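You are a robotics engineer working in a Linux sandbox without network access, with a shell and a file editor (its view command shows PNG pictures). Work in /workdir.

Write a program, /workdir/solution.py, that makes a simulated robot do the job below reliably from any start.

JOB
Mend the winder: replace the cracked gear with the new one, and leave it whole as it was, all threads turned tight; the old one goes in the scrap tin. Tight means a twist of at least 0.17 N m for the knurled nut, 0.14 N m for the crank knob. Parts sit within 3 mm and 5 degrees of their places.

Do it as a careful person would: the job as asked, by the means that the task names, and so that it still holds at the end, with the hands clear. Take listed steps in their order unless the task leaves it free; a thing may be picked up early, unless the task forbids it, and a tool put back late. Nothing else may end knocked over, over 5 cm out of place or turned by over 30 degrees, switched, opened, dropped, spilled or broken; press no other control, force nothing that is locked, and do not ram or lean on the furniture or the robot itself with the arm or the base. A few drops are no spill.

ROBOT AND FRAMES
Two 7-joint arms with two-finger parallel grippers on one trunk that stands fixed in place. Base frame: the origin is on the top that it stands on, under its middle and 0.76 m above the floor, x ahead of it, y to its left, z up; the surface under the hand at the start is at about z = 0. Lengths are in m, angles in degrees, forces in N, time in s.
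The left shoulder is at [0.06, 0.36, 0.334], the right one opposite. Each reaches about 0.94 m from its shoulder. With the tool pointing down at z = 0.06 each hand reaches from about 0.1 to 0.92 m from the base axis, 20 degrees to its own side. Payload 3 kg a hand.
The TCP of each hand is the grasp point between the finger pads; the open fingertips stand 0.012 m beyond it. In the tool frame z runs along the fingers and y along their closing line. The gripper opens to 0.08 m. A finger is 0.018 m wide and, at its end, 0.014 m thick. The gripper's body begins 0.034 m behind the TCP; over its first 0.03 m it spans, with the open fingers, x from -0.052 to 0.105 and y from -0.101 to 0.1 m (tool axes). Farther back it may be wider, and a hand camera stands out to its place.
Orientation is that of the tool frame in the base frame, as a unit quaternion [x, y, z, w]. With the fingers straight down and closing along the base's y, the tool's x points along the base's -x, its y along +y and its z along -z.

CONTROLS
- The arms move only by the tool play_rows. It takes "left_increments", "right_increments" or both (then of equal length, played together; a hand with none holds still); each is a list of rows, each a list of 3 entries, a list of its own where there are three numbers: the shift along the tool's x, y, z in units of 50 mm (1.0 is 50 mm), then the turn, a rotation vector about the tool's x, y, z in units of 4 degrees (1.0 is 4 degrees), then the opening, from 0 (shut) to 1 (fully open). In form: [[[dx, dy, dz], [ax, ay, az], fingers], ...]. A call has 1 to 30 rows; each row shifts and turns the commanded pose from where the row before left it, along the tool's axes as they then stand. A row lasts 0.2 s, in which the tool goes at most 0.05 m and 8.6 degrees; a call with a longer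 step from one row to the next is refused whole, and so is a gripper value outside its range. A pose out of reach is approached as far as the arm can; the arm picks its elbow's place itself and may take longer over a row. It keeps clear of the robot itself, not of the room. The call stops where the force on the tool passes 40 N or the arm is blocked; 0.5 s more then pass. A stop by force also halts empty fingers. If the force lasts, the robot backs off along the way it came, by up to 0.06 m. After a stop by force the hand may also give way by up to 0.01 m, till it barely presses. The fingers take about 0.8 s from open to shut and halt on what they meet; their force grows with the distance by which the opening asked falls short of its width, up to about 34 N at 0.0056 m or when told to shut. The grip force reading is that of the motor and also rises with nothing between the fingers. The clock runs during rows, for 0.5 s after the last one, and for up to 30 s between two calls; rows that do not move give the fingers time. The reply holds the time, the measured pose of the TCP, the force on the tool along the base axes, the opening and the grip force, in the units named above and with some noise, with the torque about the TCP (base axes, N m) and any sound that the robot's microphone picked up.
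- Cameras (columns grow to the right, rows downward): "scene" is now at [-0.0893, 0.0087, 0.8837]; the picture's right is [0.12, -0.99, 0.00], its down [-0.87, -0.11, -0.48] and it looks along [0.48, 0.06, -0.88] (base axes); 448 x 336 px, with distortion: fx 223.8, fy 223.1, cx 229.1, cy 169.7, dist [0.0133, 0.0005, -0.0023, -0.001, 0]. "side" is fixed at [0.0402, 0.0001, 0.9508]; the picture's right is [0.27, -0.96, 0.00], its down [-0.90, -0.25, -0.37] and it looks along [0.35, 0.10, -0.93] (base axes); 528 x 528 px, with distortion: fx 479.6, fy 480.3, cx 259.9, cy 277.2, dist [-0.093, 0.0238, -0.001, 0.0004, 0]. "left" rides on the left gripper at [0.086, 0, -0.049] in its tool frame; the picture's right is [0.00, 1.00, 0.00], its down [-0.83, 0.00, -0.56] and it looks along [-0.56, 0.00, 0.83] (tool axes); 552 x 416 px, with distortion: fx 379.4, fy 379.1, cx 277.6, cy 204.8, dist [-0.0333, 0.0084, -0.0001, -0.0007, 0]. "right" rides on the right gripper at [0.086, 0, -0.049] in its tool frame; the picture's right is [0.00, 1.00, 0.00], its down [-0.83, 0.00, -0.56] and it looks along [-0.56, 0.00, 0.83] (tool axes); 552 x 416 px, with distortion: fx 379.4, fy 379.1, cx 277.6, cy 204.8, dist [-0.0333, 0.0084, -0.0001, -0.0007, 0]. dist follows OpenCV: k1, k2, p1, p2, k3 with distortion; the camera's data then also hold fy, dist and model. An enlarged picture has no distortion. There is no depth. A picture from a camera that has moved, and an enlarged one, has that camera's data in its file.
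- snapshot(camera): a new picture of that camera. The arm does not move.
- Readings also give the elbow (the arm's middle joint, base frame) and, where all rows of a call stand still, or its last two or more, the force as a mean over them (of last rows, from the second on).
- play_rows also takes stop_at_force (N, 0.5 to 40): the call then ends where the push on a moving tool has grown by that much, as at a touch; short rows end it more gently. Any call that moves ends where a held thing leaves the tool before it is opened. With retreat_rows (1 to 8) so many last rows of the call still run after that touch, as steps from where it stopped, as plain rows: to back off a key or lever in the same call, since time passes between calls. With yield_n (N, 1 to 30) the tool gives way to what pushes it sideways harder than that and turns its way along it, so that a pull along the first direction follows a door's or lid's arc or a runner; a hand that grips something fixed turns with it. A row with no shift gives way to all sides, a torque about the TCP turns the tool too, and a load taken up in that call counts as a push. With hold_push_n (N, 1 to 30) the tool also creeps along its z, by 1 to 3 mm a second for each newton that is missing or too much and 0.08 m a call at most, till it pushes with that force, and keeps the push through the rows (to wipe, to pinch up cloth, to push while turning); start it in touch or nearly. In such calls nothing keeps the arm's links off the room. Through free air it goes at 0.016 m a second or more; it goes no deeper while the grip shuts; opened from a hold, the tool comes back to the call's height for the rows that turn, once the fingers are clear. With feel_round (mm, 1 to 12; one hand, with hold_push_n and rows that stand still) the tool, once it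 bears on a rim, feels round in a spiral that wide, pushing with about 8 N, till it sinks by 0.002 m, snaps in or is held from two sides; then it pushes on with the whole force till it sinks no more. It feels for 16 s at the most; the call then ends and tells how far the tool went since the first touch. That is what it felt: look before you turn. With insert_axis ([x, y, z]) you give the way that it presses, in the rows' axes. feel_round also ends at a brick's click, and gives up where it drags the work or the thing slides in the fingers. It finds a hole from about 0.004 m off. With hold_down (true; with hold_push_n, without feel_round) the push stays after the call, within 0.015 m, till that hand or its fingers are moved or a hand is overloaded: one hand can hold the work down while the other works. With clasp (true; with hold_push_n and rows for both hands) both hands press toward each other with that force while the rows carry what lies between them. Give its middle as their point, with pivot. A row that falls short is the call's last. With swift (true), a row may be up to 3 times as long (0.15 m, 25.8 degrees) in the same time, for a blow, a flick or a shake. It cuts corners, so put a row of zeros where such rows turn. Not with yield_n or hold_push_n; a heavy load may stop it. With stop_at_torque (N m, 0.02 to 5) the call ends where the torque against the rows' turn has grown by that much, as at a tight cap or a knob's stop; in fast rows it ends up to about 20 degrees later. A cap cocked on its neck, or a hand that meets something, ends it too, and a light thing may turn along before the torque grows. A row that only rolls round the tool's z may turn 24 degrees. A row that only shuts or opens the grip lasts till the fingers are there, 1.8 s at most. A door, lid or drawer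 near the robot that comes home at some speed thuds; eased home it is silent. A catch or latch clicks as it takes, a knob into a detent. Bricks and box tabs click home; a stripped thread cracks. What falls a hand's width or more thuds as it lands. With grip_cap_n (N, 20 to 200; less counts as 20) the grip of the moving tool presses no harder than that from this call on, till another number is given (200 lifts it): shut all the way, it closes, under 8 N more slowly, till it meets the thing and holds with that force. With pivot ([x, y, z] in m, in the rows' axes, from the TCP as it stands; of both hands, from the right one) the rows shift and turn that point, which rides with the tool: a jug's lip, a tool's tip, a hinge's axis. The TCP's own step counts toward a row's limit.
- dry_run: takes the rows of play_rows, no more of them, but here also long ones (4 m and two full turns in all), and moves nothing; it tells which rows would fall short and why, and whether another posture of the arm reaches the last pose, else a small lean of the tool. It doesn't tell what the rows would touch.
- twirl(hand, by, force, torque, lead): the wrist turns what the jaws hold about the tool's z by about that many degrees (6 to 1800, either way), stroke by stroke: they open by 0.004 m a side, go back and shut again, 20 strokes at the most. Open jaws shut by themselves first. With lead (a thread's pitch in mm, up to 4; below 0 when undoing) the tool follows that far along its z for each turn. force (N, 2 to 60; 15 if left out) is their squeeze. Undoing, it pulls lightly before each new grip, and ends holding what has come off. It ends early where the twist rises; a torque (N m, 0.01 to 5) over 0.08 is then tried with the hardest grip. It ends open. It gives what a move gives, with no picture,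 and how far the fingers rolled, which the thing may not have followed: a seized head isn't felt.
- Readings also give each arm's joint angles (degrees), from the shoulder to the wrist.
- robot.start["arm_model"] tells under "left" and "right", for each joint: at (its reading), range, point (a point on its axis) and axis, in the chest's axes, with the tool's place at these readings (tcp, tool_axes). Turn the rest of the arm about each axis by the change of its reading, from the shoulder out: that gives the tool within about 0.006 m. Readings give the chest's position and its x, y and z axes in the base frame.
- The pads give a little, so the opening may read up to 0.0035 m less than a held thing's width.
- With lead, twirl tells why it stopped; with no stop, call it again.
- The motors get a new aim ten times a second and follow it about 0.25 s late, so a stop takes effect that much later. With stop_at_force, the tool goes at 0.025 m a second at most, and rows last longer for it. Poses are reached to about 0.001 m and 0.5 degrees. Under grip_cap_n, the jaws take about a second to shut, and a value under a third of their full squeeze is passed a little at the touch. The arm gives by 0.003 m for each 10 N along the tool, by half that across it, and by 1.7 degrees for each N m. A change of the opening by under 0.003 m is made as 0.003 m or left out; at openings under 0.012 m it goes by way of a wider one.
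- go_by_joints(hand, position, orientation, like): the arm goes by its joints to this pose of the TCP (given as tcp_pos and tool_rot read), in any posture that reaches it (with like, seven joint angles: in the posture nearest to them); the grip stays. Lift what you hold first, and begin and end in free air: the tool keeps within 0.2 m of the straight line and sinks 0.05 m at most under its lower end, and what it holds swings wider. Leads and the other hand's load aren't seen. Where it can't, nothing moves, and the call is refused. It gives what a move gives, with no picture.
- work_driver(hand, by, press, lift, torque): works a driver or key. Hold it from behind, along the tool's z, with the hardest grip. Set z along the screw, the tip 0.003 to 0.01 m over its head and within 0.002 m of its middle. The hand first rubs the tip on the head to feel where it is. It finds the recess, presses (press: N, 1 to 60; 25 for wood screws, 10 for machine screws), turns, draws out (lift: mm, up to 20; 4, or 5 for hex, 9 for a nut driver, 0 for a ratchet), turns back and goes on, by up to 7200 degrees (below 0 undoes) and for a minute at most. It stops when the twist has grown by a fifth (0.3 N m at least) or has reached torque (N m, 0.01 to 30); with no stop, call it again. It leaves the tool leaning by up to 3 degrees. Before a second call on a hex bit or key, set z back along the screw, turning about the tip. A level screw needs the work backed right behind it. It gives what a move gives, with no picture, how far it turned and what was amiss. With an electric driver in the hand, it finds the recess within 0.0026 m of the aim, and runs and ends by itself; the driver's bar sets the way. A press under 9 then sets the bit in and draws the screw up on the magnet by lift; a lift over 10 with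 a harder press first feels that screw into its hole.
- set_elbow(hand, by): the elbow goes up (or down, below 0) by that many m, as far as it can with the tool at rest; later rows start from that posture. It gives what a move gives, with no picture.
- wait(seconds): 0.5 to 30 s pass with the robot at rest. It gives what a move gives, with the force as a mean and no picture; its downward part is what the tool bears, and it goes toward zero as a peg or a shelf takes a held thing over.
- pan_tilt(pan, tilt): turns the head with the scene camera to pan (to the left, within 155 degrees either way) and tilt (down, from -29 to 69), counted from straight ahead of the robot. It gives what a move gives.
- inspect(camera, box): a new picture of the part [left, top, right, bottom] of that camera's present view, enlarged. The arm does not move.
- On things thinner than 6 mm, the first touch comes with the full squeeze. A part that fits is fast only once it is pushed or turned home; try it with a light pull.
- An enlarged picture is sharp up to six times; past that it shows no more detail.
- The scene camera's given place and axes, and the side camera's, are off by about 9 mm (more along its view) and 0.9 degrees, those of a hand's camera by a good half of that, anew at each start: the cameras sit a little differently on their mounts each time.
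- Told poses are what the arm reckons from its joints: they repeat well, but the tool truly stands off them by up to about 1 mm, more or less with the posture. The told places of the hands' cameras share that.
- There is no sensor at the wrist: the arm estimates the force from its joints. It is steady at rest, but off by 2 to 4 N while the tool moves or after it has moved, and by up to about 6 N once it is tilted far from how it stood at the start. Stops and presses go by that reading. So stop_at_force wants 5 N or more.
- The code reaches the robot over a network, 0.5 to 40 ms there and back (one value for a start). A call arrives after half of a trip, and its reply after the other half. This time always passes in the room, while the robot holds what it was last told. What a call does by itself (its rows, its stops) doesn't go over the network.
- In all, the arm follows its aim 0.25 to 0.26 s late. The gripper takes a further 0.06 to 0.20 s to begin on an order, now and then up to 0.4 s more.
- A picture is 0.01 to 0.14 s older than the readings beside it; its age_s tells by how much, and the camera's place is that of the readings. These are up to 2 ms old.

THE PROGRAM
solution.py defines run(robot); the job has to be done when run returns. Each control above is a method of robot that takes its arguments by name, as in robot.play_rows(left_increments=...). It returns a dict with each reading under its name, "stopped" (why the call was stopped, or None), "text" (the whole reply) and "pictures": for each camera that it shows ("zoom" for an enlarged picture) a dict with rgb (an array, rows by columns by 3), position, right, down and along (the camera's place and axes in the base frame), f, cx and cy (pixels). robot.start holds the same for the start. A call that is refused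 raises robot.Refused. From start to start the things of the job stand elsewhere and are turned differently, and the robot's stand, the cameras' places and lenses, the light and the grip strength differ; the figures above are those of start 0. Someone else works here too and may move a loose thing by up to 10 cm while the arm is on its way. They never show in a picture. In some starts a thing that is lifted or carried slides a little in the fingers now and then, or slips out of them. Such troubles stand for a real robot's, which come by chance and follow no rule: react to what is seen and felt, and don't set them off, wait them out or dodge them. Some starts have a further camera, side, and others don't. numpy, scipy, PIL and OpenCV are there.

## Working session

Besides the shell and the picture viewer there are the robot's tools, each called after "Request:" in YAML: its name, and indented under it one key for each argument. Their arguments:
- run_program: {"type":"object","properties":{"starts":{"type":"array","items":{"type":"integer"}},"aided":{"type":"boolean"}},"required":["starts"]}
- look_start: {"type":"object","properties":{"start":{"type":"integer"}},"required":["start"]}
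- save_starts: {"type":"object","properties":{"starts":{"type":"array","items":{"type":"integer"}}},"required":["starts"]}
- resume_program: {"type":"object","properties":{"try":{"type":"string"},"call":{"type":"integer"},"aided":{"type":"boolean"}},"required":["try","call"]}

Start 0 reads:
time: 0.0
left_tcp_pos: [0.5008, 0.4067, 0.3558]
left_tool_rot: [0.0, 1.0, 0.0, 0.0]
left_contact_force: [0.0, 0.0, 0.0]
left_moment: [0.0, 0.01, 0.0]
left_opening: 0.08
left_grip_force: 0.0
left_joint angles: [-5.8, -19.1, -0.3, 135.5, -0.1, 63.5, -6.0]
left_elbow: [0.035, 0.358, 0.66]
right_tcp_pos: [0.6154, -0.0279, 0.3505]
right_tool_rot: [0.0, 1.0, 0.0, 0.0]
right_contact_force: [0.1, 0.0, 0.0]
right_moment: [0.0, 0.01, 0.0]
right_opening: 0.08
right_grip_force: 0.0
right_joint angles: [26.3, 16.9, 5.3, 93.4, -1.6, 69.8, 31.9]
right_elbow: [0.2091, -0.2779, 0.6129]
chest position: [-0.0, 0.0002, 0.334]
chest axes: [[1.0, -0.0002, 0.0], [0.0002, 1.0, 0.0], [0.0, 0.0, 1.0]]
head pan, tilt: [7.0, 61.4]
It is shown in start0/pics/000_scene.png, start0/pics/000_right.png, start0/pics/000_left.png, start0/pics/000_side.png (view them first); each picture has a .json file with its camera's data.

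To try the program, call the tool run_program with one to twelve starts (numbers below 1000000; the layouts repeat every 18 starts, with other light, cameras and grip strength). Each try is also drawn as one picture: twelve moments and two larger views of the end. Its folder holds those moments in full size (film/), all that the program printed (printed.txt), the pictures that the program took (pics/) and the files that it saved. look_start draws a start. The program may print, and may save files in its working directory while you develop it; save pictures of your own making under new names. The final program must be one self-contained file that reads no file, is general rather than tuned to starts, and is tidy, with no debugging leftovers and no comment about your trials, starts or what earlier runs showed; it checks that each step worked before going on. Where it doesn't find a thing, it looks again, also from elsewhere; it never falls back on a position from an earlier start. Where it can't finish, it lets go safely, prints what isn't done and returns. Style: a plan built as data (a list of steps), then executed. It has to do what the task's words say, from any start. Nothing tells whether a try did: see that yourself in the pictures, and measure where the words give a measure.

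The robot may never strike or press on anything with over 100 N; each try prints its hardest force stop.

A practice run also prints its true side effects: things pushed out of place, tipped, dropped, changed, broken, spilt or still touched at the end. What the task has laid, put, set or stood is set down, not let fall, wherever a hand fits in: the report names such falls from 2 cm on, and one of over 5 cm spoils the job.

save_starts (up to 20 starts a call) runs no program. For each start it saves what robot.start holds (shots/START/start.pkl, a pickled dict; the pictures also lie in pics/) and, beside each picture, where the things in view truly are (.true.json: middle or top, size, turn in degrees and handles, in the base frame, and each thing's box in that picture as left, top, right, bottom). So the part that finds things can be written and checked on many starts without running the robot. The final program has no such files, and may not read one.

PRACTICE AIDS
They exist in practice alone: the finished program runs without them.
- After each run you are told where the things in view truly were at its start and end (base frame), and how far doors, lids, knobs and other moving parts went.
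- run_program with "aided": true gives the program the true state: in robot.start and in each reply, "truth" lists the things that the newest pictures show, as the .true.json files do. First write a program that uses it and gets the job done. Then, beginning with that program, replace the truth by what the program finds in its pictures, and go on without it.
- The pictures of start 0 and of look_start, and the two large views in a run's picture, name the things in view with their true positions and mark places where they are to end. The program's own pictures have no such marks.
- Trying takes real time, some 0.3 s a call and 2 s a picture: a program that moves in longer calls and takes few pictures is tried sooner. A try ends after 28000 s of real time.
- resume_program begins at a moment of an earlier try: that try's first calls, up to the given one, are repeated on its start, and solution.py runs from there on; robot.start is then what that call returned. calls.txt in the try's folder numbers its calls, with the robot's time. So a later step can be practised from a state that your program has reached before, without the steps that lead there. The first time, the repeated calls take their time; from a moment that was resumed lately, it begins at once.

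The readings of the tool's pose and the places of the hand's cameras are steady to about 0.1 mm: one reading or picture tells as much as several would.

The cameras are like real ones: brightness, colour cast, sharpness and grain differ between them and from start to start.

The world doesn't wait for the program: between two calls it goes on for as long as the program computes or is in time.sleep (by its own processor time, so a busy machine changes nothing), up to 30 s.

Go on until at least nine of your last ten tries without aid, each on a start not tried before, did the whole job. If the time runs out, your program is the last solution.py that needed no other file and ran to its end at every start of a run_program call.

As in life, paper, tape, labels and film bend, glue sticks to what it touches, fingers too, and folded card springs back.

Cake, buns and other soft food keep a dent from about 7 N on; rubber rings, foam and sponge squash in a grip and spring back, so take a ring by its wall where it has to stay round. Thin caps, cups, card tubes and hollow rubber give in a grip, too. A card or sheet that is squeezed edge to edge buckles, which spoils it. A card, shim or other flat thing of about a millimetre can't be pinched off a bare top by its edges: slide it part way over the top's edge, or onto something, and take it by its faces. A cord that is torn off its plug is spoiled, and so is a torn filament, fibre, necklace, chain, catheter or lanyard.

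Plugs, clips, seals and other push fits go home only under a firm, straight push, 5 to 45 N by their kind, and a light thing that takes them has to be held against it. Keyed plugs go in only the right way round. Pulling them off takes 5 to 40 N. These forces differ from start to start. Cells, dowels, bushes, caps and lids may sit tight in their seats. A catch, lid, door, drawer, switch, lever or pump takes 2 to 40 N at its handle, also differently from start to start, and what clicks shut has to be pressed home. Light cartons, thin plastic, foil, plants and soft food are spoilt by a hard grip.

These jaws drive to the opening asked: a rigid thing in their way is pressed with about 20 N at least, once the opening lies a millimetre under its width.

```bash
cd /workdir; ls -laR . | head -50; cat start0/pics/*.json; nproc; free -g; python3 -c "import cv2,scipy,numpy,sys;print(cv2.__version__,scipy.__version__,numpy.__version__,sys.version)"
```

```text
.:
total 16
drwxr-xr-x  4 agent agent 4096 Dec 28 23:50 .
drwxr-xr-x 22 root  root  4096 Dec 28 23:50 ..
drwxr-xr-x  2 agent agent 4096 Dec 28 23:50 pics
drwxr-xr-x  3 agent agent 4096 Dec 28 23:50 start0

./pics:
total 8
drwxr-xr-x 2 agent agent 4096 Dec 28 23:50 .
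drwxr-xr-x 4 agent agent 4096 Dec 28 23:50 ..

./start0:
total 12
drwxr-xr-x 3 agent agent 4096 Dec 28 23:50 .
drwxr-xr-x 4 agent agent 4096 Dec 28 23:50 ..
drwxr-xr-x 2 agent agent 4096 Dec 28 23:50 pics

./start0/pics:
total 1172
drwxr-xr-x 2 agent agent   4096 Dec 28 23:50 .
drwxr-xr-x 3 agent agent   4096 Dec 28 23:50 ..
-rw-r--r-- 1 agent agent    277 Jan  1  1970 000_left.json
-rw-r--r-- 1 agent agent 288286 Jan  1  1970 000_left.png
-rw-r--r-- 1 agent agent    275 Jan  1  1970 000_right.json
-rw-r--r-- 1 agent agent 278162 Jan  1  1970 000_right.png
-rw-r--r-- 1 agent agent    276 Jan  1  1970 000_scene.json
-rw-r--r-- 1 agent agent 231396 Jan  1  1970 000_scene.png
-rw-r--r-- 1 agent agent    272 Jan  1  1970 000_side.json
-rw-r--r-- 1 agent agent 368813 Jan  1  1970 000_side.png
{"position": [0.4144, 0.4058, 0.4035], "right": [0.0016, 1.0, -0.0011], "down": [0.8267, -0.0007, 0.5626], "along": [0.5626, -0.0019, -0.8267], "f": 379.4, "cx": 277.6, "cy": 204.8, "fy": 379.1, "dist": [-0.0333, 0.0084, -0.0001, -0.0007, 0], "model": "radial", "age_s": 0.045}{"position": [0.5294, -0.0286, 0.3994], "right": [0.0007, 1.0, -0.0009], "down": [0.8266, -0.0, 0.5628], "along": [0.5628, -0.0011, -0.8266], "f": 379.4, "cx": 277.6, "cy": 204.8, "fy": 379.1, "dist": [-0.0333, 0.0084, -0.0001, -0.0007, 0], "model": "radial", "age_s": 0.055}{"position": [-0.0893, 0.0087, 0.8837], "right": [0.1222, -0.9925, 0.0], "down": [-0.8712, -0.1073, -0.479], "along": [0.4754, 0.0585, -0.8778], "f": 223.8, "cx": 229.1, "cy": 169.7, "fy": 223.1, "dist": [0.0133, 0.0005, -0.0023, -0.001, 0], "model": "radial", "age_s": 0.054}{"position": [0.0402, 0.0001, 0.9508], "right": [0.2733, -0.9619, 0.0], "down": [-0.8953, -0.2543, -0.3658], "along": [0.3519, 0.1, -0.9307], "f": 479.6, "cx": 259.9, "cy": 277.2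, "fy": 480.3, "dist": [-0.093, 0.0238, -0.001, 0.0004, 0], "model": "radial", "age_s": 0.027}2
               total        used        free      shared  buff/cache   available
Mem:               3           0           3           0           0           3
Swap:              0           0           0
4.12.0 1.16.1 2.3.5 3.13.15 (main, Aug  5 2026, 12:25:43) [GCC 15.3.0]
```

View /workdir/start0/pics/000_scene.png

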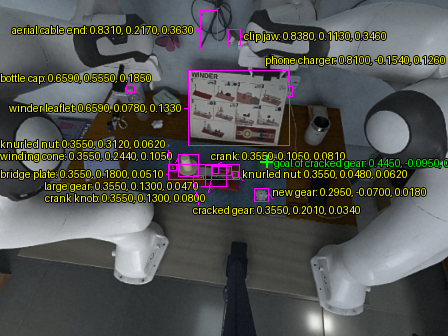

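View /workdir/start0/pics/000_right.png

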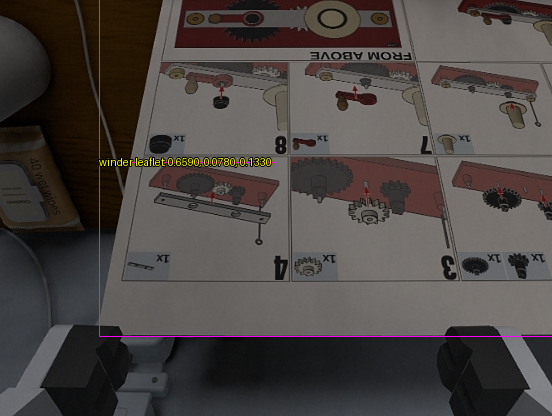

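View /workdir/start0/pics/000_left.png

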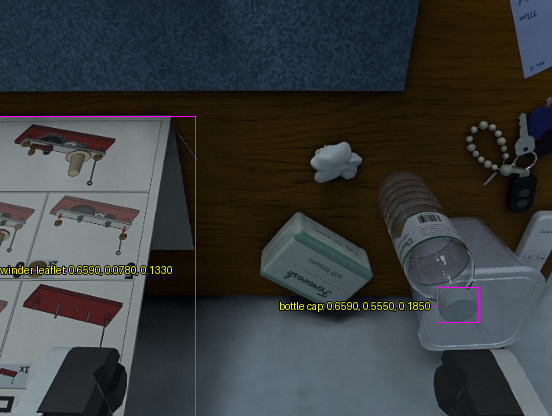

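View /workdir/start0/pics/000_side.png

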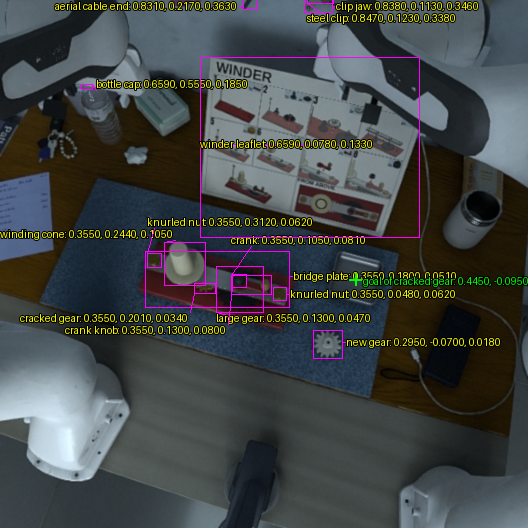

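Request:
save_starts:
  starts: [0,1,2,3,4,5,6,7,8,9,10,11,12,13,14,15,16,17]

```text
shots/0: start.pkl, pics/000_scene.true.json, pics/000_right.true.json, pics/000_left.true.json, pics/000_side.true.json
shots/1: start.pkl, pics/000_scene.true.json, pics/000_right.true.json, pics/000_left.true.json, pics/000_side.true.json
shots/2: start.pkl, pics/000_scene.true.json, pics/000_right.true.json, pics/000_left.true.json, pics/000_side.true.json
shots/3: start.pkl, pics/000_scene.true.json, pics/000_right.true.json, pics/000_left.true.json, pics/000_side.true.json
shots/4: start.pkl, pics/000_scene.true.json, pics/000_right.true.json, pics/000_left.true.json, pics/000_side.true.json
shots/5: start.pkl, pics/000_scene.true.json, pics/000_right.true.json, pics/000_left.true.json, pics/000_side.true.json
shots/6: start.pkl, pics/000_scene.true.json, pics/000_right.true.json, pics/000_left.true.json, pics/000_side.true.json
shots/7: start.pkl, pics/000_scene.true.json, pics/000_right.true.json, pics/000_left.true.json, pics/000_side.true.json
shots/8: start.pkl, pics/000_scene.true.json, pics/000_right.true.json, pics/000_left.true.json, pics/000_side.true.json
shots/9: start.pkl, pics/000_scene.true.json, pics/000_right.true.json, pics/000_left.true.json, pics/000_side.true.json
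shots/10: start.pkl, pics/000_scene.true.json, pics/000_right.true.json, pics/000_left.true.json, pics/000_side.true.json
shots/11: start.pkl, pics/000_scene.true.json, pics/000_right.true.json, pics/000_left.true.json, pics/000_side.true.json
shots/12: start.pkl, pics/000_scene.true.json, pics/000_right.true.json, pics/000_left.true.json, pics/000_side.true.json
shots/13: start.pkl, pics/000_scene.true.json, pics/000_right.true.json, pics/000_left.true.json, pics/000_side.true.json
shots/14: start.pkl, pics/000_scene.true.json, pics/000_right.true.json, pics/000_left.true.json, pics/000_side.true.json
shots/15: start.pkl, pics/000_scene.true.json, pics/000_right.true.json, pics/000_left.true.json, pics/000_side.true.json
shots/16: start.pkl, pics/000_scene.true.json, pics/000_right.true.json, pics/000_left.true.json, pics/000_side.true.json
shots/17: start.pkl, pics/000_scene.true.json, pics/000_right.true.json, pics/000_left.true.json, pics/000_side.true.json
```

```bash
cd /workdir; ls shots/0/pics; cat shots/0/pics/000_side.true.json; echo; python3 -c "
import pickle
d=pickle.load(open('shots/0/start.pkl','rb'))
for k,v in d.items():
    if k=='pictures':
        for c,p in v.items(): print(c,{a:(b.shape if a=='rgb' else b) for a,b in p.items()})
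    else: print(k,repr(v))
"
```

```text
000_left.json
000_left.png
000_left.true.json
000_right.json
000_right.png
000_right.true.json
000_scene.json
000_scene.png
000_scene.true.json
000_side.json
000_side.png
000_side.true.json
{"time_s": 0.0, "things": [{"name": "large gear", "centre": [0.355, 0.13, 0.047], "size": [0.097, 0.097, 0.045], "yaw": -90.0, "tilt": 0, "foot_top_z": [0.024, 0.069], "box": [216, 266, 263, 312]}, {"name": "new gear", "centre": [0.295, -0.07, 0.018], "size": [0.055, 0.054, 0.02], "yaw": -90.0, "tilt": 0, "foot_top_z": [0.008, 0.029], "box": [313, 330, 342, 358]}, {"name": "bridge plate", "centre": [0.355, 0.18, 0.051], "size": [0.296, 0.036, 0.01], "yaw": -90.0, "tilt": 0, "foot_top_z": [0.046, 0.056], "box": [145, 251, 289, 307]}, {"name": "crank", "centre": [0.355, 0.105, 0.081], "size": [0.079, 0.031, 0.048], "yaw": -90.0, "tilt": 1, "foot_top_z": [0.056, 0.106], "box": [231, 275, 271, 294]}, {"name": "winding cone", "centre": [0.355, 0.244, 0.105], "size": [0.08, 0.08, 0.095], "yaw": -90.0, "tilt": 0, "foot_top_z": [0.057, 0.152], "box": [164, 242, 205, 285]}, {"name": "knurled nut", "centre": [0.355, 0.312, 0.062], "size": [0.025, 0.025, 0.012], "yaw": -90.0, "tilt": 0, "foot_top_z": [0.056, 0.068], "box": [147, 253, 161, 267]}, {"name": "knurled nut", "centre": [0.355, 0.048, 0.062], "size": [0.025, 0.025, 0.012], "yaw": -90.0, "tilt": 0, "foot_top_z": [0.056, 0.068], "box": [273, 287, 286, 300]}, {"name": "crank knob", "centre": [0.355, 0.13, 0.08], "size": [0.025, 0.025, 0.019], "yaw": -90.0, "tilt": 0, "foot_top_z": [0.07, 0.089], "box": [232, 274, 246, 287]}, {"name": "cracked gear", "centre": [0.355, 0.201, 0.034], "size": [0.055, 0.054, 0.02], "yaw": -90.0, "tilt": 0, "foot_top_z": [0.024, 0.045], "box": [194, 283, 215, 293]}, {"name":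 "scrap tin", "top": [0.445, -0.095, 0.012], "size": [0.092, 0.092], "yaw": -90.0}, {"name": "clip jaw", "centre": [0.838, 0.113, 0.346], "moves": "turns", "axis": [-0.02, -0.72, -0.69], "pivot": [0.842, 0.117, 0.344], "now": 1.9, "shut_open": [-18.0, 28.0], "box": [304, -7, 332, 12]}, {"name": "steel clip", "centre": [0.847, 0.123, 0.338], "size": [0.05, 0.051, 0.014], "yaw": -92.0, "tilt": 89, "foot_top_z": [0.303, 0.374], "box": [307, -7, 333, 3]}, {"name": "bottle cap", "centre": [0.659, 0.555, 0.185], "size": [0.03, 0.03, 0.012], "yaw": -78.0, "tilt": 0, "foot_top_z": [0.179, 0.191], "box": [81, 84, 92, 89]}, {"name": "winder leaflet", "centre": [0.659, 0.078, 0.133], "size": [0.42, 0.193, 0.265], "yaw": -90.0, "tilt": 0, "foot_top_z": [0.0, 0.265], "box": [200, 57, 419, 237]}, {"name": "phone charger", "centre": [0.81, -0.154, 0.126], "size": [0.036, 0.026, 0.056], "yaw": -90.0, "tilt": 90, "foot_top_z": [0.113, 0.139]}, {"name": "aerial cable end", "centre": [0.831, 0.217, 0.363], "corners": [[0.835, 0.257, 0.289], [0.835, 0.257, 0.289], [0.829, 0.181, 0.439], [0.829, 0.181, 0.439]], "top_z": 0.439, "box": [243, -7, 257, 9]}]}
stopped None
text 'time: 0.0\nleft_tcp_pos: [0.5008, 0.4067, 0.3558]\nleft_tool_rot: [0.0, 1.0, 0.0, 0.0]\nleft_contact_force: [0.0, 0.0, 0.0]\nleft_moment: [0.0, 0.01, 0.0]\nleft_opening: 0.08\nleft_grip_force: 0.0\nleft_joint angles: [-5.8, -19.1, -0.3, 135.5, -0.1, 63.5, -6.0]\nleft_elbow: [0.035, 0.358, 0.66]\nright_tcp_pos: [0.6154, -0.0279, 0.3505]\nright_tool_rot: [0.0, 1.0, 0.0, 0.0]\nright_contact_force: [0.1, 0.0, 0.0]\nright_moment: [0.0, 0.01, 0.0]\nright_opening: 0.08\nright_grip_force: 0.0\nright_joint angles: [26.3, 16.9, 5.3, 93.4, -1.6, 69.8, 31.9]\nright_elbow: [0.2091, -0.2779, 0.6129]\nchest position: [-0.0, 0.0002, 0.334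]\nchest axes: [[1.0, -0.0002, 0.0], [0.0002, 1.0, 0.0], [0.0, 0.0, 1.0]]\nhead pan, tilt: [7.0, 61.4]'
time 0.0
left_tcp_pos [0.5008, 0.4067, 0.3558]
left_tool_rot [0.0, 1.0, 0.0, 0.0]
left_contact_force [0.0, 0.0, 0.0]
left_moment [0.0, 0.01, 0.0]
left_opening 0.08
left_grip_force 0.0
left_joint angles [-5.8, -19.1, -0.3, 135.5, -0.1, 63.5, -6.0]
left_elbow [0.035, 0.358, 0.66]
right_tcp_pos [0.6154, -0.0279, 0.3505]
right_tool_rot [0.0, 1.0, 0.0, 0.0]
right_contact_force [0.1, 0.0, 0.0]
right_moment [0.0, 0.01, 0.0]
right_opening 0.08
right_grip_force 0.0
right_joint angles [26.3, 16.9, 5.3, 93.4, -1.6, 69.8, 31.9]
right_elbow [0.2091, -0.2779, 0.6129]
chest position [-0.0, 0.0002, 0.334]
chest axes [[1.0, -0.0002, 0.0], [0.0002, 1.0, 0.0], [0.0, 0.0, 1.0]]
head pan, tilt [7.0, 61.4]
scene {'position': array([-0.0893,  0.0087,  0.8837]), 'right': array([ 0.1222, -0.9925,  0.    ]), 'down': array([-0.8712, -0.1073, -0.479 ]), 'along': array([ 0.4754,  0.0585, -0.8778]), 'f': 223.8, 'cx': 229.1, 'cy': 169.7, 'fy': 223.1, 'dist': array([ 0.0133,  0.0005, -0.0023, -0.001 ,  0.    ]), 'model': 'radial', 'age_s': 0.054, 'rgb': (336, 448, 3)}
right {'position': array([ 0.5294, -0.0286,  0.3994]), 'right': array([ 7.e-04,  1.e+00, -9.e-04]), 'down': array([ 0.8266, -0.    ,  0.5628]), 'along': array([ 0.5628, -0.0011, -0.8266]), 'f': 379.4, 'cx': 277.6, 'cy': 204.8, 'fy': 379.1, 'dist': array([-0.0333,  0.0084, -0.0001, -0.0007,  0.    ]), 'model': 'radial', 'age_s': 0.055, 'rgb': (416, 552, 3)}
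left {'position': array([0.4144, 0.4058, 0.4035]), 'right': array([ 0.0016,  1.    , -0.0011]), 'down': array([ 8.267e-01, -7.000e-04,  5.626e-01]), 'along': array([ 0.5626, -0.0019, -0.8267]), 'f': 379.4, 'cx': 277.6, 'cy': 204.8, 'fy': 379.1, 'dist': array([-0.0333,  0.0084, -0.0001, -0.0007,  0.    ]), 'model': 'radial', 'age_s': 0.045, 'rgb': (416, 552, 3)}
side {'position': array([4.020e-02, 1.000e-04, 9.508e-01]), 'right': array([ 0.2733, -0.9619,  0.    ]), 'down': array([-0.8953, -0.2543, -0.3658]), 'along': array([ 0.3519,  0.1   , -0.9307]), 'f': 479.6, 'cx': 259.9, 'cy': 277.2, 'fy': 480.3, 'dist': array([-0.093 ,  0.0238, -0.001 ,  0.0004,  0.    ]), 'model': 'radial', 'age_s': 0.027, 'rgb': (528, 528, 3)}
arm_model {'left': {'at': [-5.76, -19.12, -0.27, 135.55, -0.09, 63.53, -6.0], 'range': [[-164.0, 164.0], [-99.0, 99.0], [-164.0, 164.0], [6.0, 174.0], [-164.0, 164.0], [-33.0, 179.0], [-209.0, 119.0]], 'point': [[0.06, 0.36, 0.0], [0.06, 0.36, 0.0], [-0.043, 0.3496, 0.2986], [0.0346, 0.3578, 0.3256], [0.4131, 0.3976, 0.2286], [0.4131, 0.3976, 0.2286], [0.5006, 0.4067, 0.1216]], 'axis': [[0.0, 0.0, -1.0], [-0.1004, 0.9949, 0.0], [0.3258, 0.0329, -0.9449], [-0.1048, 0.9945, -0.0015], [-0.8906, -0.0932, 0.4451], [-0.1041, 0.9946, -0.0001], [-0.0006, 0.0, 1.0]], 'slides': [False, False, False, False, False, False, False], 'tcp': [0.5007, 0.4067, 0.0216], 'tool_axes': [[-1.0, 0.0004, -0.0006], [0.0004, 1.0, 0.0], [0.0006, 0.0, -1.0]]}, 'right': {'at': [26.26, 16.85, 5.32, 93.43, -1.64, 69.77, 31.88], 'range': [[-164.0, 164.0], [-99.0, 99.0], [-164.0, 164.0], [6.0, 174.0], [-164.0, 164.0], [-33.0, 179.0], [-209.0, 119.0]], 'point': [[0.06, -0.36, 0.0], [0.06, -0.36, 0.0], [0.1422, -0.3195, 0.3025], [0.2093, -0.2778, 0.2787], [0.5406, -0.0743, 0.2234], [0.5406, -0.0743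, 0.2234], [0.6153, -0.0277, 0.1165]], 'axis': [[0.0, 0.0, 1.0], [-0.4424, 0.8968, 0.0], [0.26, 0.1283, 0.9571], [-0.52, 0.8537, 0.0269], [0.7966, 0.4961, -0.3454], [-0.5287, 0.8488, 0.0], [0.0004, 0.0002, -1.0]], 'slides': [False, False, False, False, False, False, False], 'tcp': [0.6154, -0.0277, 0.0165], 'tool_axes': [[-1.0, -0.0007, -0.0004], [-0.0007, 1.0, 0.0002], [0.0004, 0.0002, -1.0]]}}
```

```bash
cd /workdir; cat > /tmp/ls.py <<'E'
import json,pickle,glob,sys
for s in range(18):
    th={}
    for c in ['side','scene','left','right']:
        try: d=json.load(open(f'shots/{s}/pics/000_{c}.true.json'))
        except: continue
        for t in d['things']:
            th.setdefault((t['name'],tuple(t.get('centre',t.get('top')))),t)
    st=pickle.load(open(f'shots/{s}/start.pkl','rb'))
    print('==',s,list(st['pictures']),st['left_tcp_pos'],st['right_tcp_pos'],st['head pan, tilt'],st['chest position'])
    for (n,c),t in sorted(th.items()):
        if any(k in n for k in ['gear','plate','crank','cone','nut','tin','leaflet']):
            print('   ',n,c,t.get('size'),t.get('yaw'),t.get('foot_top_z'))
E
python3 /tmp/ls.py
```

```text
== 0 ['scene', 'right', 'left', 'side'] [0.5008, 0.4067, 0.3558] [0.6154, -0.0279, 0.3505] [7.0, 61.4] [-0.0, 0.0002, 0.334]
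    bridge plate (0.355, 0.18, 0.051) [0.296, 0.036, 0.01] -90.0 [0.046, 0.056]
    cracked gear (0.355, 0.201, 0.034) [0.055, 0.054, 0.02] -90.0 [0.024, 0.045]
    crank (0.355, 0.105, 0.081) [0.079, 0.031, 0.048] -90.0 [0.056, 0.106]
    crank knob (0.355, 0.13, 0.08) [0.025, 0.025, 0.019] -90.0 [0.07, 0.089]
    knurled nut (0.355, 0.048, 0.062) [0.025, 0.025, 0.012] -90.0 [0.056, 0.068]
    knurled nut (0.355, 0.312, 0.062) [0.025, 0.025, 0.012] -90.0 [0.056, 0.068]
    large gear (0.355, 0.13, 0.047) [0.097, 0.097, 0.045] -90.0 [0.024, 0.069]
    new gear (0.295, -0.07, 0.018) [0.055, 0.054, 0.02] -90.0 [0.008, 0.029]
    scrap tin (0.445, -0.095, 0.012) [0.092, 0.092] -90.0 None
    winder leaflet (0.659, 0.078, 0.133) [0.42, 0.193, 0.265] -90.0 [0.0, 0.265]
    winding cone (0.355, 0.244, 0.105) [0.08, 0.08, 0.095] -90.0 [0.057, 0.152]
== 1 ['scene', 'right', 'left', 'side'] [0.4813, 0.3869, 0.3465] [0.6115, -0.0434, 0.3099] [16.4, 64.5] [-0.0001, -0.0001, 0.3338]
    bridge plate (0.305, 0.18, 0.051) [0.296, 0.036, 0.01] -90.0 [0.046, 0.056]
    cracked gear (0.305, 0.201, 0.034) [0.055, 0.054, 0.02] -90.0 [0.024, 0.045]
    crank (0.305, 0.105, 0.081) [0.079, 0.031, 0.048] -90.0 [0.056, 0.106]
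    crank knob (0.305, 0.13, 0.08) [0.025, 0.025, 0.019] -90.0 [0.07, 0.089]
    knurled nut (0.305, 0.048, 0.062) [0.025, 0.025, 0.012] -90.0 [0.056, 0.068]
    knurled nut (0.305, 0.312, 0.062) [0.025, 0.025, 0.012] -90.0 [0.056, 0.068]
    large gear (0.305, 0.13, 0.047) [0.097, 0.097, 0.045] -90.0 [0.024, 0.069]
    new gear (0.245, -0.07, 0.018) [0.055, 0.054, 0.02] -90.0 [0.008, 0.029]
    scrap tin (0.395, -0.095, 0.012) [0.092, 0.092] -90.0 None
    winding cone (0.305, 0.244, 0.105) [0.08, 0.08, 0.095] -90.0 [0.057, 0.152]
== 2 ['scene', 'right', 'left', 'side'] [0.489, 0.2721, 0.4109] [0.5631, -0.1317, 0.3732] [5.6, 61.6] [-0.0, -0.0001, 0.334]
    bridge plate (0.355, 0.13, 0.051) [0.296, 0.036, 0.01] -90.0 [0.046, 0.056]
    cracked gear (0.355, 0.151, 0.034) [0.055, 0.054, 0.02] -90.0 [0.024, 0.045]
    crank (0.355, 0.055, 0.081) [0.079, 0.031, 0.048] -90.0 [0.056, 0.106]
    crank knob (0.355, 0.08, 0.08) [0.025, 0.025, 0.019] -90.0 [0.07, 0.089]
    knurled nut (0.355, -0.002, 0.062) [0.025, 0.025, 0.012] -90.0 [0.056, 0.068]
    knurled nut (0.355, 0.262, 0.062) [0.025, 0.025, 0.012] -90.0 [0.056, 0.068]
    large gear (0.355, 0.08, 0.047) [0.097, 0.097, 0.045] -90.0 [0.024, 0.069]
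    new gear (0.295, -0.12, 0.018) [0.055, 0.054, 0.02] -90.0 [0.008, 0.029]
    scrap tin (0.445, -0.145, 0.012) [0.092, 0.092] -90.0 None
    winding cone (0.355, 0.194, 0.105) [0.08, 0.08, 0.095] -90.0 [0.057, 0.152]
== 3 ['scene', 'right', 'left', 'side'] [0.4904, 0.2593, 0.3622] [0.5139, -0.1611, 0.318] [-7.1, 60.7] [0.0, 0.0, 0.3339]
    bridge plate (0.355, 0.08, 0.051) [0.296, 0.036, 0.01] -90.0 [0.046, 0.056]
    cracked gear (0.355, 0.101, 0.034) [0.055, 0.054, 0.02] -90.0 [0.024, 0.045]
    crank (0.355, 0.005, 0.081) [0.079, 0.031, 0.048] -90.0 [0.056, 0.106]
    crank knob (0.355, 0.03, 0.08) [0.025, 0.025, 0.019] -90.0 [0.07, 0.089]
    knurled nut (0.355, -0.052, 0.062) [0.025, 0.025, 0.012] -90.0 [0.056, 0.068]
    knurled nut (0.355, 0.212, 0.062) [0.025, 0.025, 0.012] -90.0 [0.056, 0.068]
    large gear (0.355, 0.03, 0.047) [0.097, 0.097, 0.045] -90.0 [0.024, 0.069]
    new gear (0.295, -0.17, 0.018) [0.055, 0.054, 0.02] -90.0 [0.008, 0.029]
    scrap tin (0.445, -0.195, 0.012) [0.092, 0.092] -90.0 None
    scrap tin (0.445, -0.195, 0.019) [0.1, 0.1, 0.022] -90.0 [0.008, 0.03]
    winder leaflet (0.656, 0.056, 0.133) [0.42, 0.193, 0.265] -89.0 [0.0, 0.265]
    winding cone (0.355, 0.144, 0.105) [0.08, 0.08, 0.095] -90.0 [0.057, 0.152]
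== 4 ['scene', 'right', 'left', 'side'] [0.4959, 0.482, 0.3293] [0.4849, -0.0173, 0.3593] [4.3, 64.4] [0.0, 0.0, 0.334]
    bridge plate (0.305, 0.18, 0.051) [0.296, 0.036, 0.01] -90.0 [0.046, 0.056]
    cracked gear (0.305, 0.201, 0.034) [0.055, 0.054, 0.02] -90.0 [0.024, 0.045]
    crank (0.305, 0.105, 0.081) [0.079, 0.031, 0.048] -90.0 [0.056, 0.106]
    crank knob (0.305, 0.13, 0.08) [0.025, 0.025, 0.019] -90.0 [0.07, 0.089]
    knurled nut (0.305, 0.048, 0.062) [0.025, 0.025, 0.012] -90.0 [0.056, 0.068]
    knurled nut (0.305, 0.312, 0.062) [0.025, 0.025, 0.012] -90.0 [0.056, 0.068]
    large gear (0.305, 0.13, 0.047) [0.097, 0.097, 0.045] -90.0 [0.024, 0.069]
    new gear (0.245, -0.07, 0.018) [0.055, 0.054, 0.02] -90.0 [0.008, 0.029]
    scrap tin (0.395, -0.095, 0.012) [0.092, 0.092] -90.0 None
    winding cone (0.305, 0.244, 0.105) [0.08, 0.08, 0.095] -90.0 [0.057, 0.152]
== 5 ['scene', 'right', 'left', 'side'] [0.5481, 0.4102, 0.4045] [0.4792, -0.0761, 0.3857] [4.7, 61.9] [0.0001, 0.0001, 0.3341]
    bridge plate (0.355, 0.13, 0.051) [0.296, 0.036, 0.01] -90.0 [0.046, 0.056]
    cracked gear (0.355, 0.151, 0.034) [0.055, 0.054, 0.02] -90.0 [0.024, 0.045]
    crank (0.355, 0.055, 0.081) [0.079, 0.031, 0.048] -90.0 [0.056, 0.106]
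    crank knob (0.355, 0.08, 0.08) [0.025, 0.025, 0.019] -90.0 [0.07, 0.089]
    knurled nut (0.355, -0.002, 0.062) [0.025, 0.025, 0.012] -90.0 [0.056, 0.068]
    knurled nut (0.355, 0.262, 0.062) [0.025, 0.025, 0.012] -90.0 [0.056, 0.068]
    large gear (0.355, 0.08, 0.047) [0.097, 0.097, 0.045] -90.0 [0.024, 0.069]
    new gear (0.295, -0.12, 0.018) [0.055, 0.054, 0.02] -90.0 [0.008, 0.029]
    scrap tin (0.445, -0.145, 0.012) [0.092, 0.092] -90.0 None
    scrap tin (0.445, -0.145, 0.019) [0.1, 0.1, 0.022] -90.0 [0.008, 0.03]
    winding cone (0.355, 0.194, 0.105) [0.08, 0.08, 0.095] -90.0 [0.057, 0.152]
== 6 ['scene', 'right', 'left', 'side'] [0.5046, 0.4708, 0.3545] [0.6231, -0.0524, 0.3284] [10.7, 60.3] [-0.0, -0.0, 0.334]
    bridge plate (0.355, 0.18, 0.051) [0.296, 0.036, 0.01] -90.0 [0.046, 0.056]
    cracked gear (0.355, 0.201, 0.034) [0.055, 0.054, 0.02] -90.0 [0.024, 0.045]
    crank (0.355, 0.105, 0.081) [0.079, 0.031, 0.048] -90.0 [0.056, 0.106]
    crank knob (0.355, 0.13, 0.08) [0.025, 0.025, 0.019] -90.0 [0.07, 0.089]
    knurled nut (0.355, 0.048, 0.062) [0.025, 0.025, 0.012] -90.0 [0.056, 0.068]
    knurled nut (0.355, 0.312, 0.062) [0.025, 0.025, 0.012] -90.0 [0.056, 0.068]
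    large gear (0.355, 0.13, 0.047) [0.097, 0.097, 0.045] -90.0 [0.024, 0.069]
    new gear (0.295, -0.07, 0.018) [0.055, 0.054, 0.02] -90.0 [0.008, 0.029]
    scrap tin (0.445, -0.095, 0.012) [0.092, 0.092] -90.0 None
    winding cone (0.355, 0.244, 0.105) [0.08, 0.08, 0.095] -90.0 [0.057, 0.152]
== 7 ['scene', 'right', 'left', 'side'] [0.5311, 0.3917, 0.3628] [0.5835, -0.1386, 0.4114] [-1.5, 66.0] [0.0001, -0.0001, 0.3339]
    bridge plate (0.305, 0.13, 0.051) [0.296, 0.036, 0.01] -90.0 [0.046, 0.056]
    cracked gear (0.305, 0.151, 0.034) [0.055, 0.054, 0.02] -90.0 [0.024, 0.045]
    crank (0.305, 0.055, 0.081) [0.079, 0.031, 0.048] -90.0 [0.056, 0.106]
    crank knob (0.305, 0.08, 0.08) [0.025, 0.025, 0.019] -90.0 [0.07, 0.089]
    knurled nut (0.305, -0.002, 0.062) [0.025, 0.025, 0.012] -90.0 [0.056, 0.068]
    knurled nut (0.305, 0.262, 0.062) [0.025, 0.025, 0.012] -90.0 [0.056, 0.068]
    large gear (0.305, 0.08, 0.047) [0.097, 0.097, 0.045] -90.0 [0.024, 0.069]
    new gear (0.168, -0.124, 0.018) [0.055, 0.054, 0.02] 7.0 [0.008, 0.029]
    scrap tin (0.395, -0.145, 0.012) [0.092, 0.092] -90.0 None
    winding cone (0.305, 0.194, 0.105) [0.08, 0.08, 0.095] -90.0 [0.057, 0.152]
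== 8 ['scene', 'right', 'left', 'side'] [0.4934, 0.2913, 0.3758] [0.5611, -0.0846, 0.331] [6.8, 64.8] [-0.0002, 0.0001, 0.334]
    bridge plate (0.305, 0.13, 0.051) [0.296, 0.036, 0.01] -90.0 [0.046, 0.056]
    cracked gear (0.305, 0.151, 0.034) [0.055, 0.054, 0.02] -90.0 [0.024, 0.045]
    crank (0.305, 0.055, 0.081) [0.079, 0.031, 0.048] -90.0 [0.056, 0.106]
    crank knob (0.305, 0.08, 0.08) [0.025, 0.025, 0.019] -90.0 [0.07, 0.089]
    knurled nut (0.305, -0.002, 0.062) [0.025, 0.025, 0.012] -90.0 [0.056, 0.068]
    knurled nut (0.305, 0.262, 0.062) [0.025, 0.025, 0.012] -90.0 [0.056, 0.068]
    large gear (0.305, 0.08, 0.047) [0.097, 0.097, 0.045] -90.0 [0.024, 0.069]
    new gear (0.245, -0.12, 0.018) [0.055, 0.054, 0.02] -90.0 [0.008, 0.029]
    scrap tin (0.395, -0.145, 0.012) [0.092, 0.092] -90.0 None
    winder leaflet (0.614, 0.081, 0.133) [0.42, 0.193, 0.265] -91.0 [0.0, 0.265]
    winding cone (0.305, 0.194, 0.105) [0.08, 0.08, 0.095] -90.0 [0.057, 0.152]
== 9 ['scene', 'right', 'left', 'side'] [0.4449, 0.3291, 0.3728] [0.6099, -0.0094, 0.3206] [7.7, 61.2] [-0.0, 0.0002, 0.334]
    bridge plate (0.355, 0.18, 0.051) [0.296, 0.036, 0.01] -90.0 [0.046, 0.056]
    cracked gear (0.355, 0.201, 0.034) [0.055, 0.054, 0.02] -90.0 [0.024, 0.045]
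    crank (0.355, 0.105, 0.081) [0.079, 0.031, 0.048] -90.0 [0.056, 0.106]
    crank knob (0.355, 0.13, 0.08) [0.025, 0.025, 0.019] -90.0 [0.07, 0.089]
    knurled nut (0.355, 0.048, 0.062) [0.025, 0.025, 0.012] -90.0 [0.056, 0.068]
    knurled nut (0.355, 0.312, 0.062) [0.025, 0.025, 0.012] -90.0 [0.056, 0.068]
    large gear (0.355, 0.13, 0.047) [0.097, 0.097, 0.045] -90.0 [0.024, 0.069]
    new gear (0.295, -0.07, 0.018) [0.055, 0.054, 0.02] -90.0 [0.008, 0.029]
    scrap tin (0.445, -0.095, 0.012) [0.092, 0.092] -90.0 None
    winder leaflet (0.654, 0.131, 0.133) [0.42, 0.193, 0.265] -90.0 [0.0, 0.265]
    winding cone (0.355, 0.244, 0.105) [0.08, 0.08, 0.095] -90.0 [0.057, 0.152]
== 10 ['scene', 'right', 'left', 'side'] [0.493, 0.4556, 0.3255] [0.4832, -0.0441, 0.3752] [20.0, 63.0] [0.0001, 0.0, 0.3339]
    bridge plate (0.355, 0.18, 0.051) [0.296, 0.036, 0.01] -90.0 [0.046, 0.056]
    cracked gear (0.355, 0.201, 0.034) [0.055, 0.054, 0.02] -90.0 [0.024, 0.045]
    crank (0.355, 0.105, 0.081) [0.079, 0.031, 0.048] -90.0 [0.056, 0.106]
    crank knob (0.355, 0.13, 0.08) [0.025, 0.025, 0.019] -90.0 [0.07, 0.089]
    knurled nut (0.355, 0.048, 0.062) [0.025, 0.025, 0.012] -90.0 [0.056, 0.068]
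    knurled nut (0.355, 0.312, 0.062) [0.025, 0.025, 0.012] -90.0 [0.056, 0.068]
    large gear (0.355, 0.13, 0.047) [0.097, 0.097, 0.045] -90.0 [0.024, 0.069]
    new gear (0.295, -0.07, 0.018) [0.055, 0.054, 0.02] -90.0 [0.008, 0.029]
    scrap tin (0.445, -0.095, 0.012) [0.092, 0.092] -90.0 None
    scrap tin (0.445, -0.095, 0.019) [0.1, 0.1, 0.022] -90.0 [0.008, 0.03]
    winding cone (0.355, 0.244, 0.105) [0.08, 0.08, 0.095] -90.0 [0.057, 0.152]
== 11 ['scene', 'right', 'left', 'side'] [0.4295, 0.3097, 0.4015] [0.6437, -0.1351, 0.3498] [14.5, 65.1] [-0.0001, 0.0, 0.3339]
    bridge plate (0.305, 0.13, 0.051) [0.296, 0.036, 0.01] -90.0 [0.046, 0.056]
    cracked gear (0.305, 0.151, 0.034) [0.055, 0.054, 0.02] -90.0 [0.024, 0.045]
    crank (0.305, 0.055, 0.081) [0.079, 0.031, 0.048] -90.0 [0.056, 0.106]
    crank knob (0.305, 0.08, 0.08) [0.025, 0.025, 0.019] -90.0 [0.07, 0.089]
    knurled nut (0.305, -0.002, 0.062) [0.025, 0.025, 0.012] -90.0 [0.056, 0.068]
    knurled nut (0.305, 0.262, 0.062) [0.025, 0.025, 0.012] -90.0 [0.056, 0.068]
    large gear (0.305, 0.08, 0.047) [0.097, 0.097, 0.045] -90.0 [0.024, 0.069]
    new gear (0.245, -0.12, 0.018) [0.055, 0.054, 0.02] -90.0 [0.008, 0.029]
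    scrap tin (0.395, -0.145, 0.012) [0.092, 0.092] -90.0 None
    winding cone (0.305, 0.194, 0.105) [0.08, 0.08, 0.095] -90.0 [0.057, 0.152]
== 12 ['scene', 'right', 'left', 'side'] [0.4487, 0.2584, 0.3302] [0.5699, -0.1595, 0.3466] [-18.2, 58.2] [0.0001, -0.0, 0.3339]
    bridge plate (0.355, 0.08, 0.051) [0.296, 0.036, 0.01] -90.0 [0.046, 0.056]
    cracked gear (0.355, 0.101, 0.034) [0.055, 0.054, 0.02] -90.0 [0.024, 0.045]
    crank (0.355, 0.005, 0.081) [0.079, 0.031, 0.048] -90.0 [0.056, 0.106]
    crank knob (0.355, 0.03, 0.08) [0.025, 0.025, 0.019] -90.0 [0.07, 0.089]
    knurled nut (0.355, -0.052, 0.062) [0.025, 0.025, 0.012] -90.0 [0.056, 0.068]
    knurled nut (0.355, 0.212, 0.062) [0.025, 0.025, 0.012] -90.0 [0.056, 0.068]
    large gear (0.355, 0.03, 0.047) [0.097, 0.097, 0.045] -90.0 [0.024, 0.069]
    new gear (0.295, -0.17, 0.018) [0.055, 0.054, 0.02] -90.0 [0.008, 0.029]
    scrap tin (0.445, -0.195, 0.012) [0.092, 0.092] -90.0 None
    winder leaflet (0.652, 0.028, 0.133) [0.42, 0.193, 0.265] -89.0 [0.0, 0.265]
    winding cone (0.355, 0.144, 0.105) [0.08, 0.08, 0.095] -90.0 [0.057, 0.152]
== 13 ['scene', 'right', 'left', 'side'] [0.5033, 0.173, 0.3921] [0.6303, -0.2418, 0.3532] [-4.8, 60.5] [-0.0, -0.0001, 0.334]
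    bridge plate (0.355, 0.08, 0.051) [0.296, 0.036, 0.01] -90.0 [0.046, 0.056]
    cracked gear (0.355, 0.101, 0.034) [0.055, 0.054, 0.02] -90.0 [0.024, 0.045]
    crank (0.355, 0.005, 0.081) [0.079, 0.031, 0.048] -90.0 [0.056, 0.106]
    crank knob (0.355, 0.03, 0.08) [0.025, 0.025, 0.019] -90.0 [0.07, 0.089]
    knurled nut (0.355, -0.052, 0.062) [0.025, 0.025, 0.012] -90.0 [0.056, 0.068]
    knurled nut (0.355, 0.212, 0.062) [0.025, 0.025, 0.012] -90.0 [0.056, 0.068]
    large gear (0.355, 0.03, 0.047) [0.097, 0.097, 0.045] -90.0 [0.024, 0.069]
    new gear (0.295, -0.17, 0.018) [0.055, 0.054, 0.02] -90.0 [0.008, 0.029]
    scrap tin (0.445, -0.195, 0.012) [0.092, 0.092] -90.0 None
    winding cone (0.355, 0.144, 0.105) [0.08, 0.08, 0.095] -90.0 [0.057, 0.152]
== 14 ['scene', 'right', 'left', 'side'] [0.5404, 0.1902, 0.4089] [0.5586, -0.2718, 0.3771] [-4.9, 62.8] [-0.0001, 0.0, 0.3341]
    bridge plate (0.355, 0.08, 0.051) [0.296, 0.036, 0.01] -90.0 [0.046, 0.056]
    cracked gear (0.355, 0.101, 0.034) [0.055, 0.054, 0.02] -90.0 [0.024, 0.045]
    crank (0.355, 0.005, 0.081) [0.079, 0.031, 0.048] -90.0 [0.056, 0.106]
    crank knob (0.355, 0.03, 0.08) [0.025, 0.025, 0.019] -90.0 [0.07, 0.089]
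    knurled nut (0.355, -0.052, 0.062) [0.025, 0.025, 0.012] -90.0 [0.056, 0.068]
    knurled nut (0.355, 0.212, 0.062) [0.025, 0.025, 0.012] -90.0 [0.056, 0.068]
    large gear (0.355, 0.03, 0.047) [0.097, 0.097, 0.045] -90.0 [0.024, 0.069]
    new gear (0.217, -0.156, 0.018) [0.055, 0.054, 0.02] 2.0 [0.008, 0.029]
    scrap tin (0.445, -0.195, 0.012) [0.092, 0.092] -90.0 None
    winding cone (0.355, 0.144, 0.105) [0.08, 0.08, 0.095] -90.0 [0.057, 0.152]
== 15 ['scene', 'right', 'left', 'side'] [0.5377, 0.1968, 0.369] [0.6242, -0.3088, 0.3655] [5.9, 62.5] [-0.0001, 0.0, 0.3339]
    bridge plate (0.355, 0.08, 0.051) [0.296, 0.036, 0.01] -90.0 [0.046, 0.056]
    cracked gear (0.355, 0.101, 0.034) [0.055, 0.054, 0.02] -90.0 [0.024, 0.045]
    crank (0.355, 0.005, 0.081) [0.079, 0.031, 0.048] -90.0 [0.056, 0.106]
    crank knob (0.355, 0.03, 0.08) [0.025, 0.025, 0.019] -90.0 [0.07, 0.089]
    knurled nut (0.355, -0.052, 0.062) [0.025, 0.025, 0.012] -90.0 [0.056, 0.068]
    knurled nut (0.355, 0.212, 0.062) [0.025, 0.025, 0.012] -90.0 [0.056, 0.068]
    large gear (0.355, 0.03, 0.047) [0.097, 0.097, 0.045] -90.0 [0.024, 0.069]
    new gear (0.295, -0.17, 0.018) [0.055, 0.054, 0.02] -90.0 [0.008, 0.029]
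    scrap tin (0.445, -0.195, 0.012) [0.092, 0.092] -90.0 None
    winding cone (0.355, 0.144, 0.105) [0.08, 0.08, 0.095] -90.0 [0.057, 0.152]
== 16 ['scene', 'right', 'left', 'side'] [0.4857, 0.3683, 0.3435] [0.5192, -0.0652, 0.3397] [7.0, 57.7] [-0.0002, -0.0, 0.334]
    bridge plate (0.355, 0.18, 0.051) [0.296, 0.036, 0.01] -90.0 [0.046, 0.056]
    cracked gear (0.355, 0.201, 0.034) [0.055, 0.054, 0.02] -90.0 [0.024, 0.045]
    crank (0.355, 0.105, 0.081) [0.079, 0.031, 0.048] -90.0 [0.056, 0.106]
    crank knob (0.355, 0.13, 0.08) [0.025, 0.025, 0.019] -90.0 [0.07, 0.089]
    knurled nut (0.355, 0.048, 0.062) [0.025, 0.025, 0.012] -90.0 [0.056, 0.068]
    knurled nut (0.355, 0.312, 0.062) [0.025, 0.025, 0.012] -90.0 [0.056, 0.068]
    large gear (0.355, 0.13, 0.047) [0.097, 0.097, 0.045] -90.0 [0.024, 0.069]
    new gear (0.295, -0.07, 0.018) [0.055, 0.054, 0.02] -90.0 [0.008, 0.029]
    scrap tin (0.445, -0.095, 0.012) [0.092, 0.092] -90.0 None
    scrap tin (0.445, -0.095, 0.019) [0.1, 0.1, 0.022] -90.0 [0.008, 0.03]
    winding cone (0.355, 0.244, 0.105) [0.08, 0.08, 0.095] -90.0 [0.057, 0.152]
== 17 ['scene', 'right', 'left', 'side'] [0.5327, 0.1546, 0.3649] [0.5303, -0.3423, 0.3667] [2.7, 63.1] [0.0001, -0.0, 0.3341]
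    bridge plate (0.355, 0.03, 0.051) [0.296, 0.036, 0.01] -90.0 [0.046, 0.056]
    cracked gear (0.355, 0.051, 0.034) [0.055, 0.054, 0.02] -90.0 [0.024, 0.045]
    crank (0.355, -0.045, 0.081) [0.079, 0.031, 0.048] -90.0 [0.056, 0.106]
    crank knob (0.355, -0.02, 0.08) [0.025, 0.025, 0.019] -90.0 [0.07, 0.089]
    knurled nut (0.355, -0.102, 0.062) [0.025, 0.025, 0.012] -90.0 [0.056, 0.068]
    knurled nut (0.355, 0.162, 0.062) [0.025, 0.025, 0.012] -90.0 [0.056, 0.068]
    large gear (0.355, -0.02, 0.047) [0.097, 0.097, 0.045] -90.0 [0.024, 0.069]
    new gear (0.295, -0.22, 0.018) [0.055, 0.054, 0.02] -90.0 [0.008, 0.029]
    scrap tin (0.445, -0.245, 0.012) [0.092, 0.092] -90.0 None
    winding cone (0.355, 0.094, 0.105) [0.08, 0.08, 0.095] -90.0 [0.057, 0.152]
```

```bash
cd /workdir; mkdir -p v; python3 -c "
import cv2,numpy as np
for k in range(2):
    ims=[cv2.imread(f'shots/{s}/pics/000_side.png') for s in range(k*9,k*9+9)]
    ims=[cv2.resize(i,(528,528)) for i in ims]
    cv2.imwrite(f'v/side{k}.png',np.vstack([np.hstack(ims[r*3:r*3+3]) for r in range(3)]))
ims=[cv2.imread(f'shots/{s}/pics/000_scene.png') for s in range(16)]
print([i.shape for i in ims])
cv2.imwrite(f'v/scene.png',np.vstack([np.hstack(ims[r*4:r*4+4]) for r in range(4)]))
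"
```

```text
[(336, 448, 3), (336, 448, 3), (336, 448, 3), (336, 448, 3), (336, 448, 3), (336, 448, 3), (336, 448, 3), (336, 448, 3), (336, 448, 3), (336, 448, 3), (336, 448, 3), (336, 448, 3), (336, 448, 3), (336, 448, 3), (336, 448, 3), (336, 448, 3)]
```

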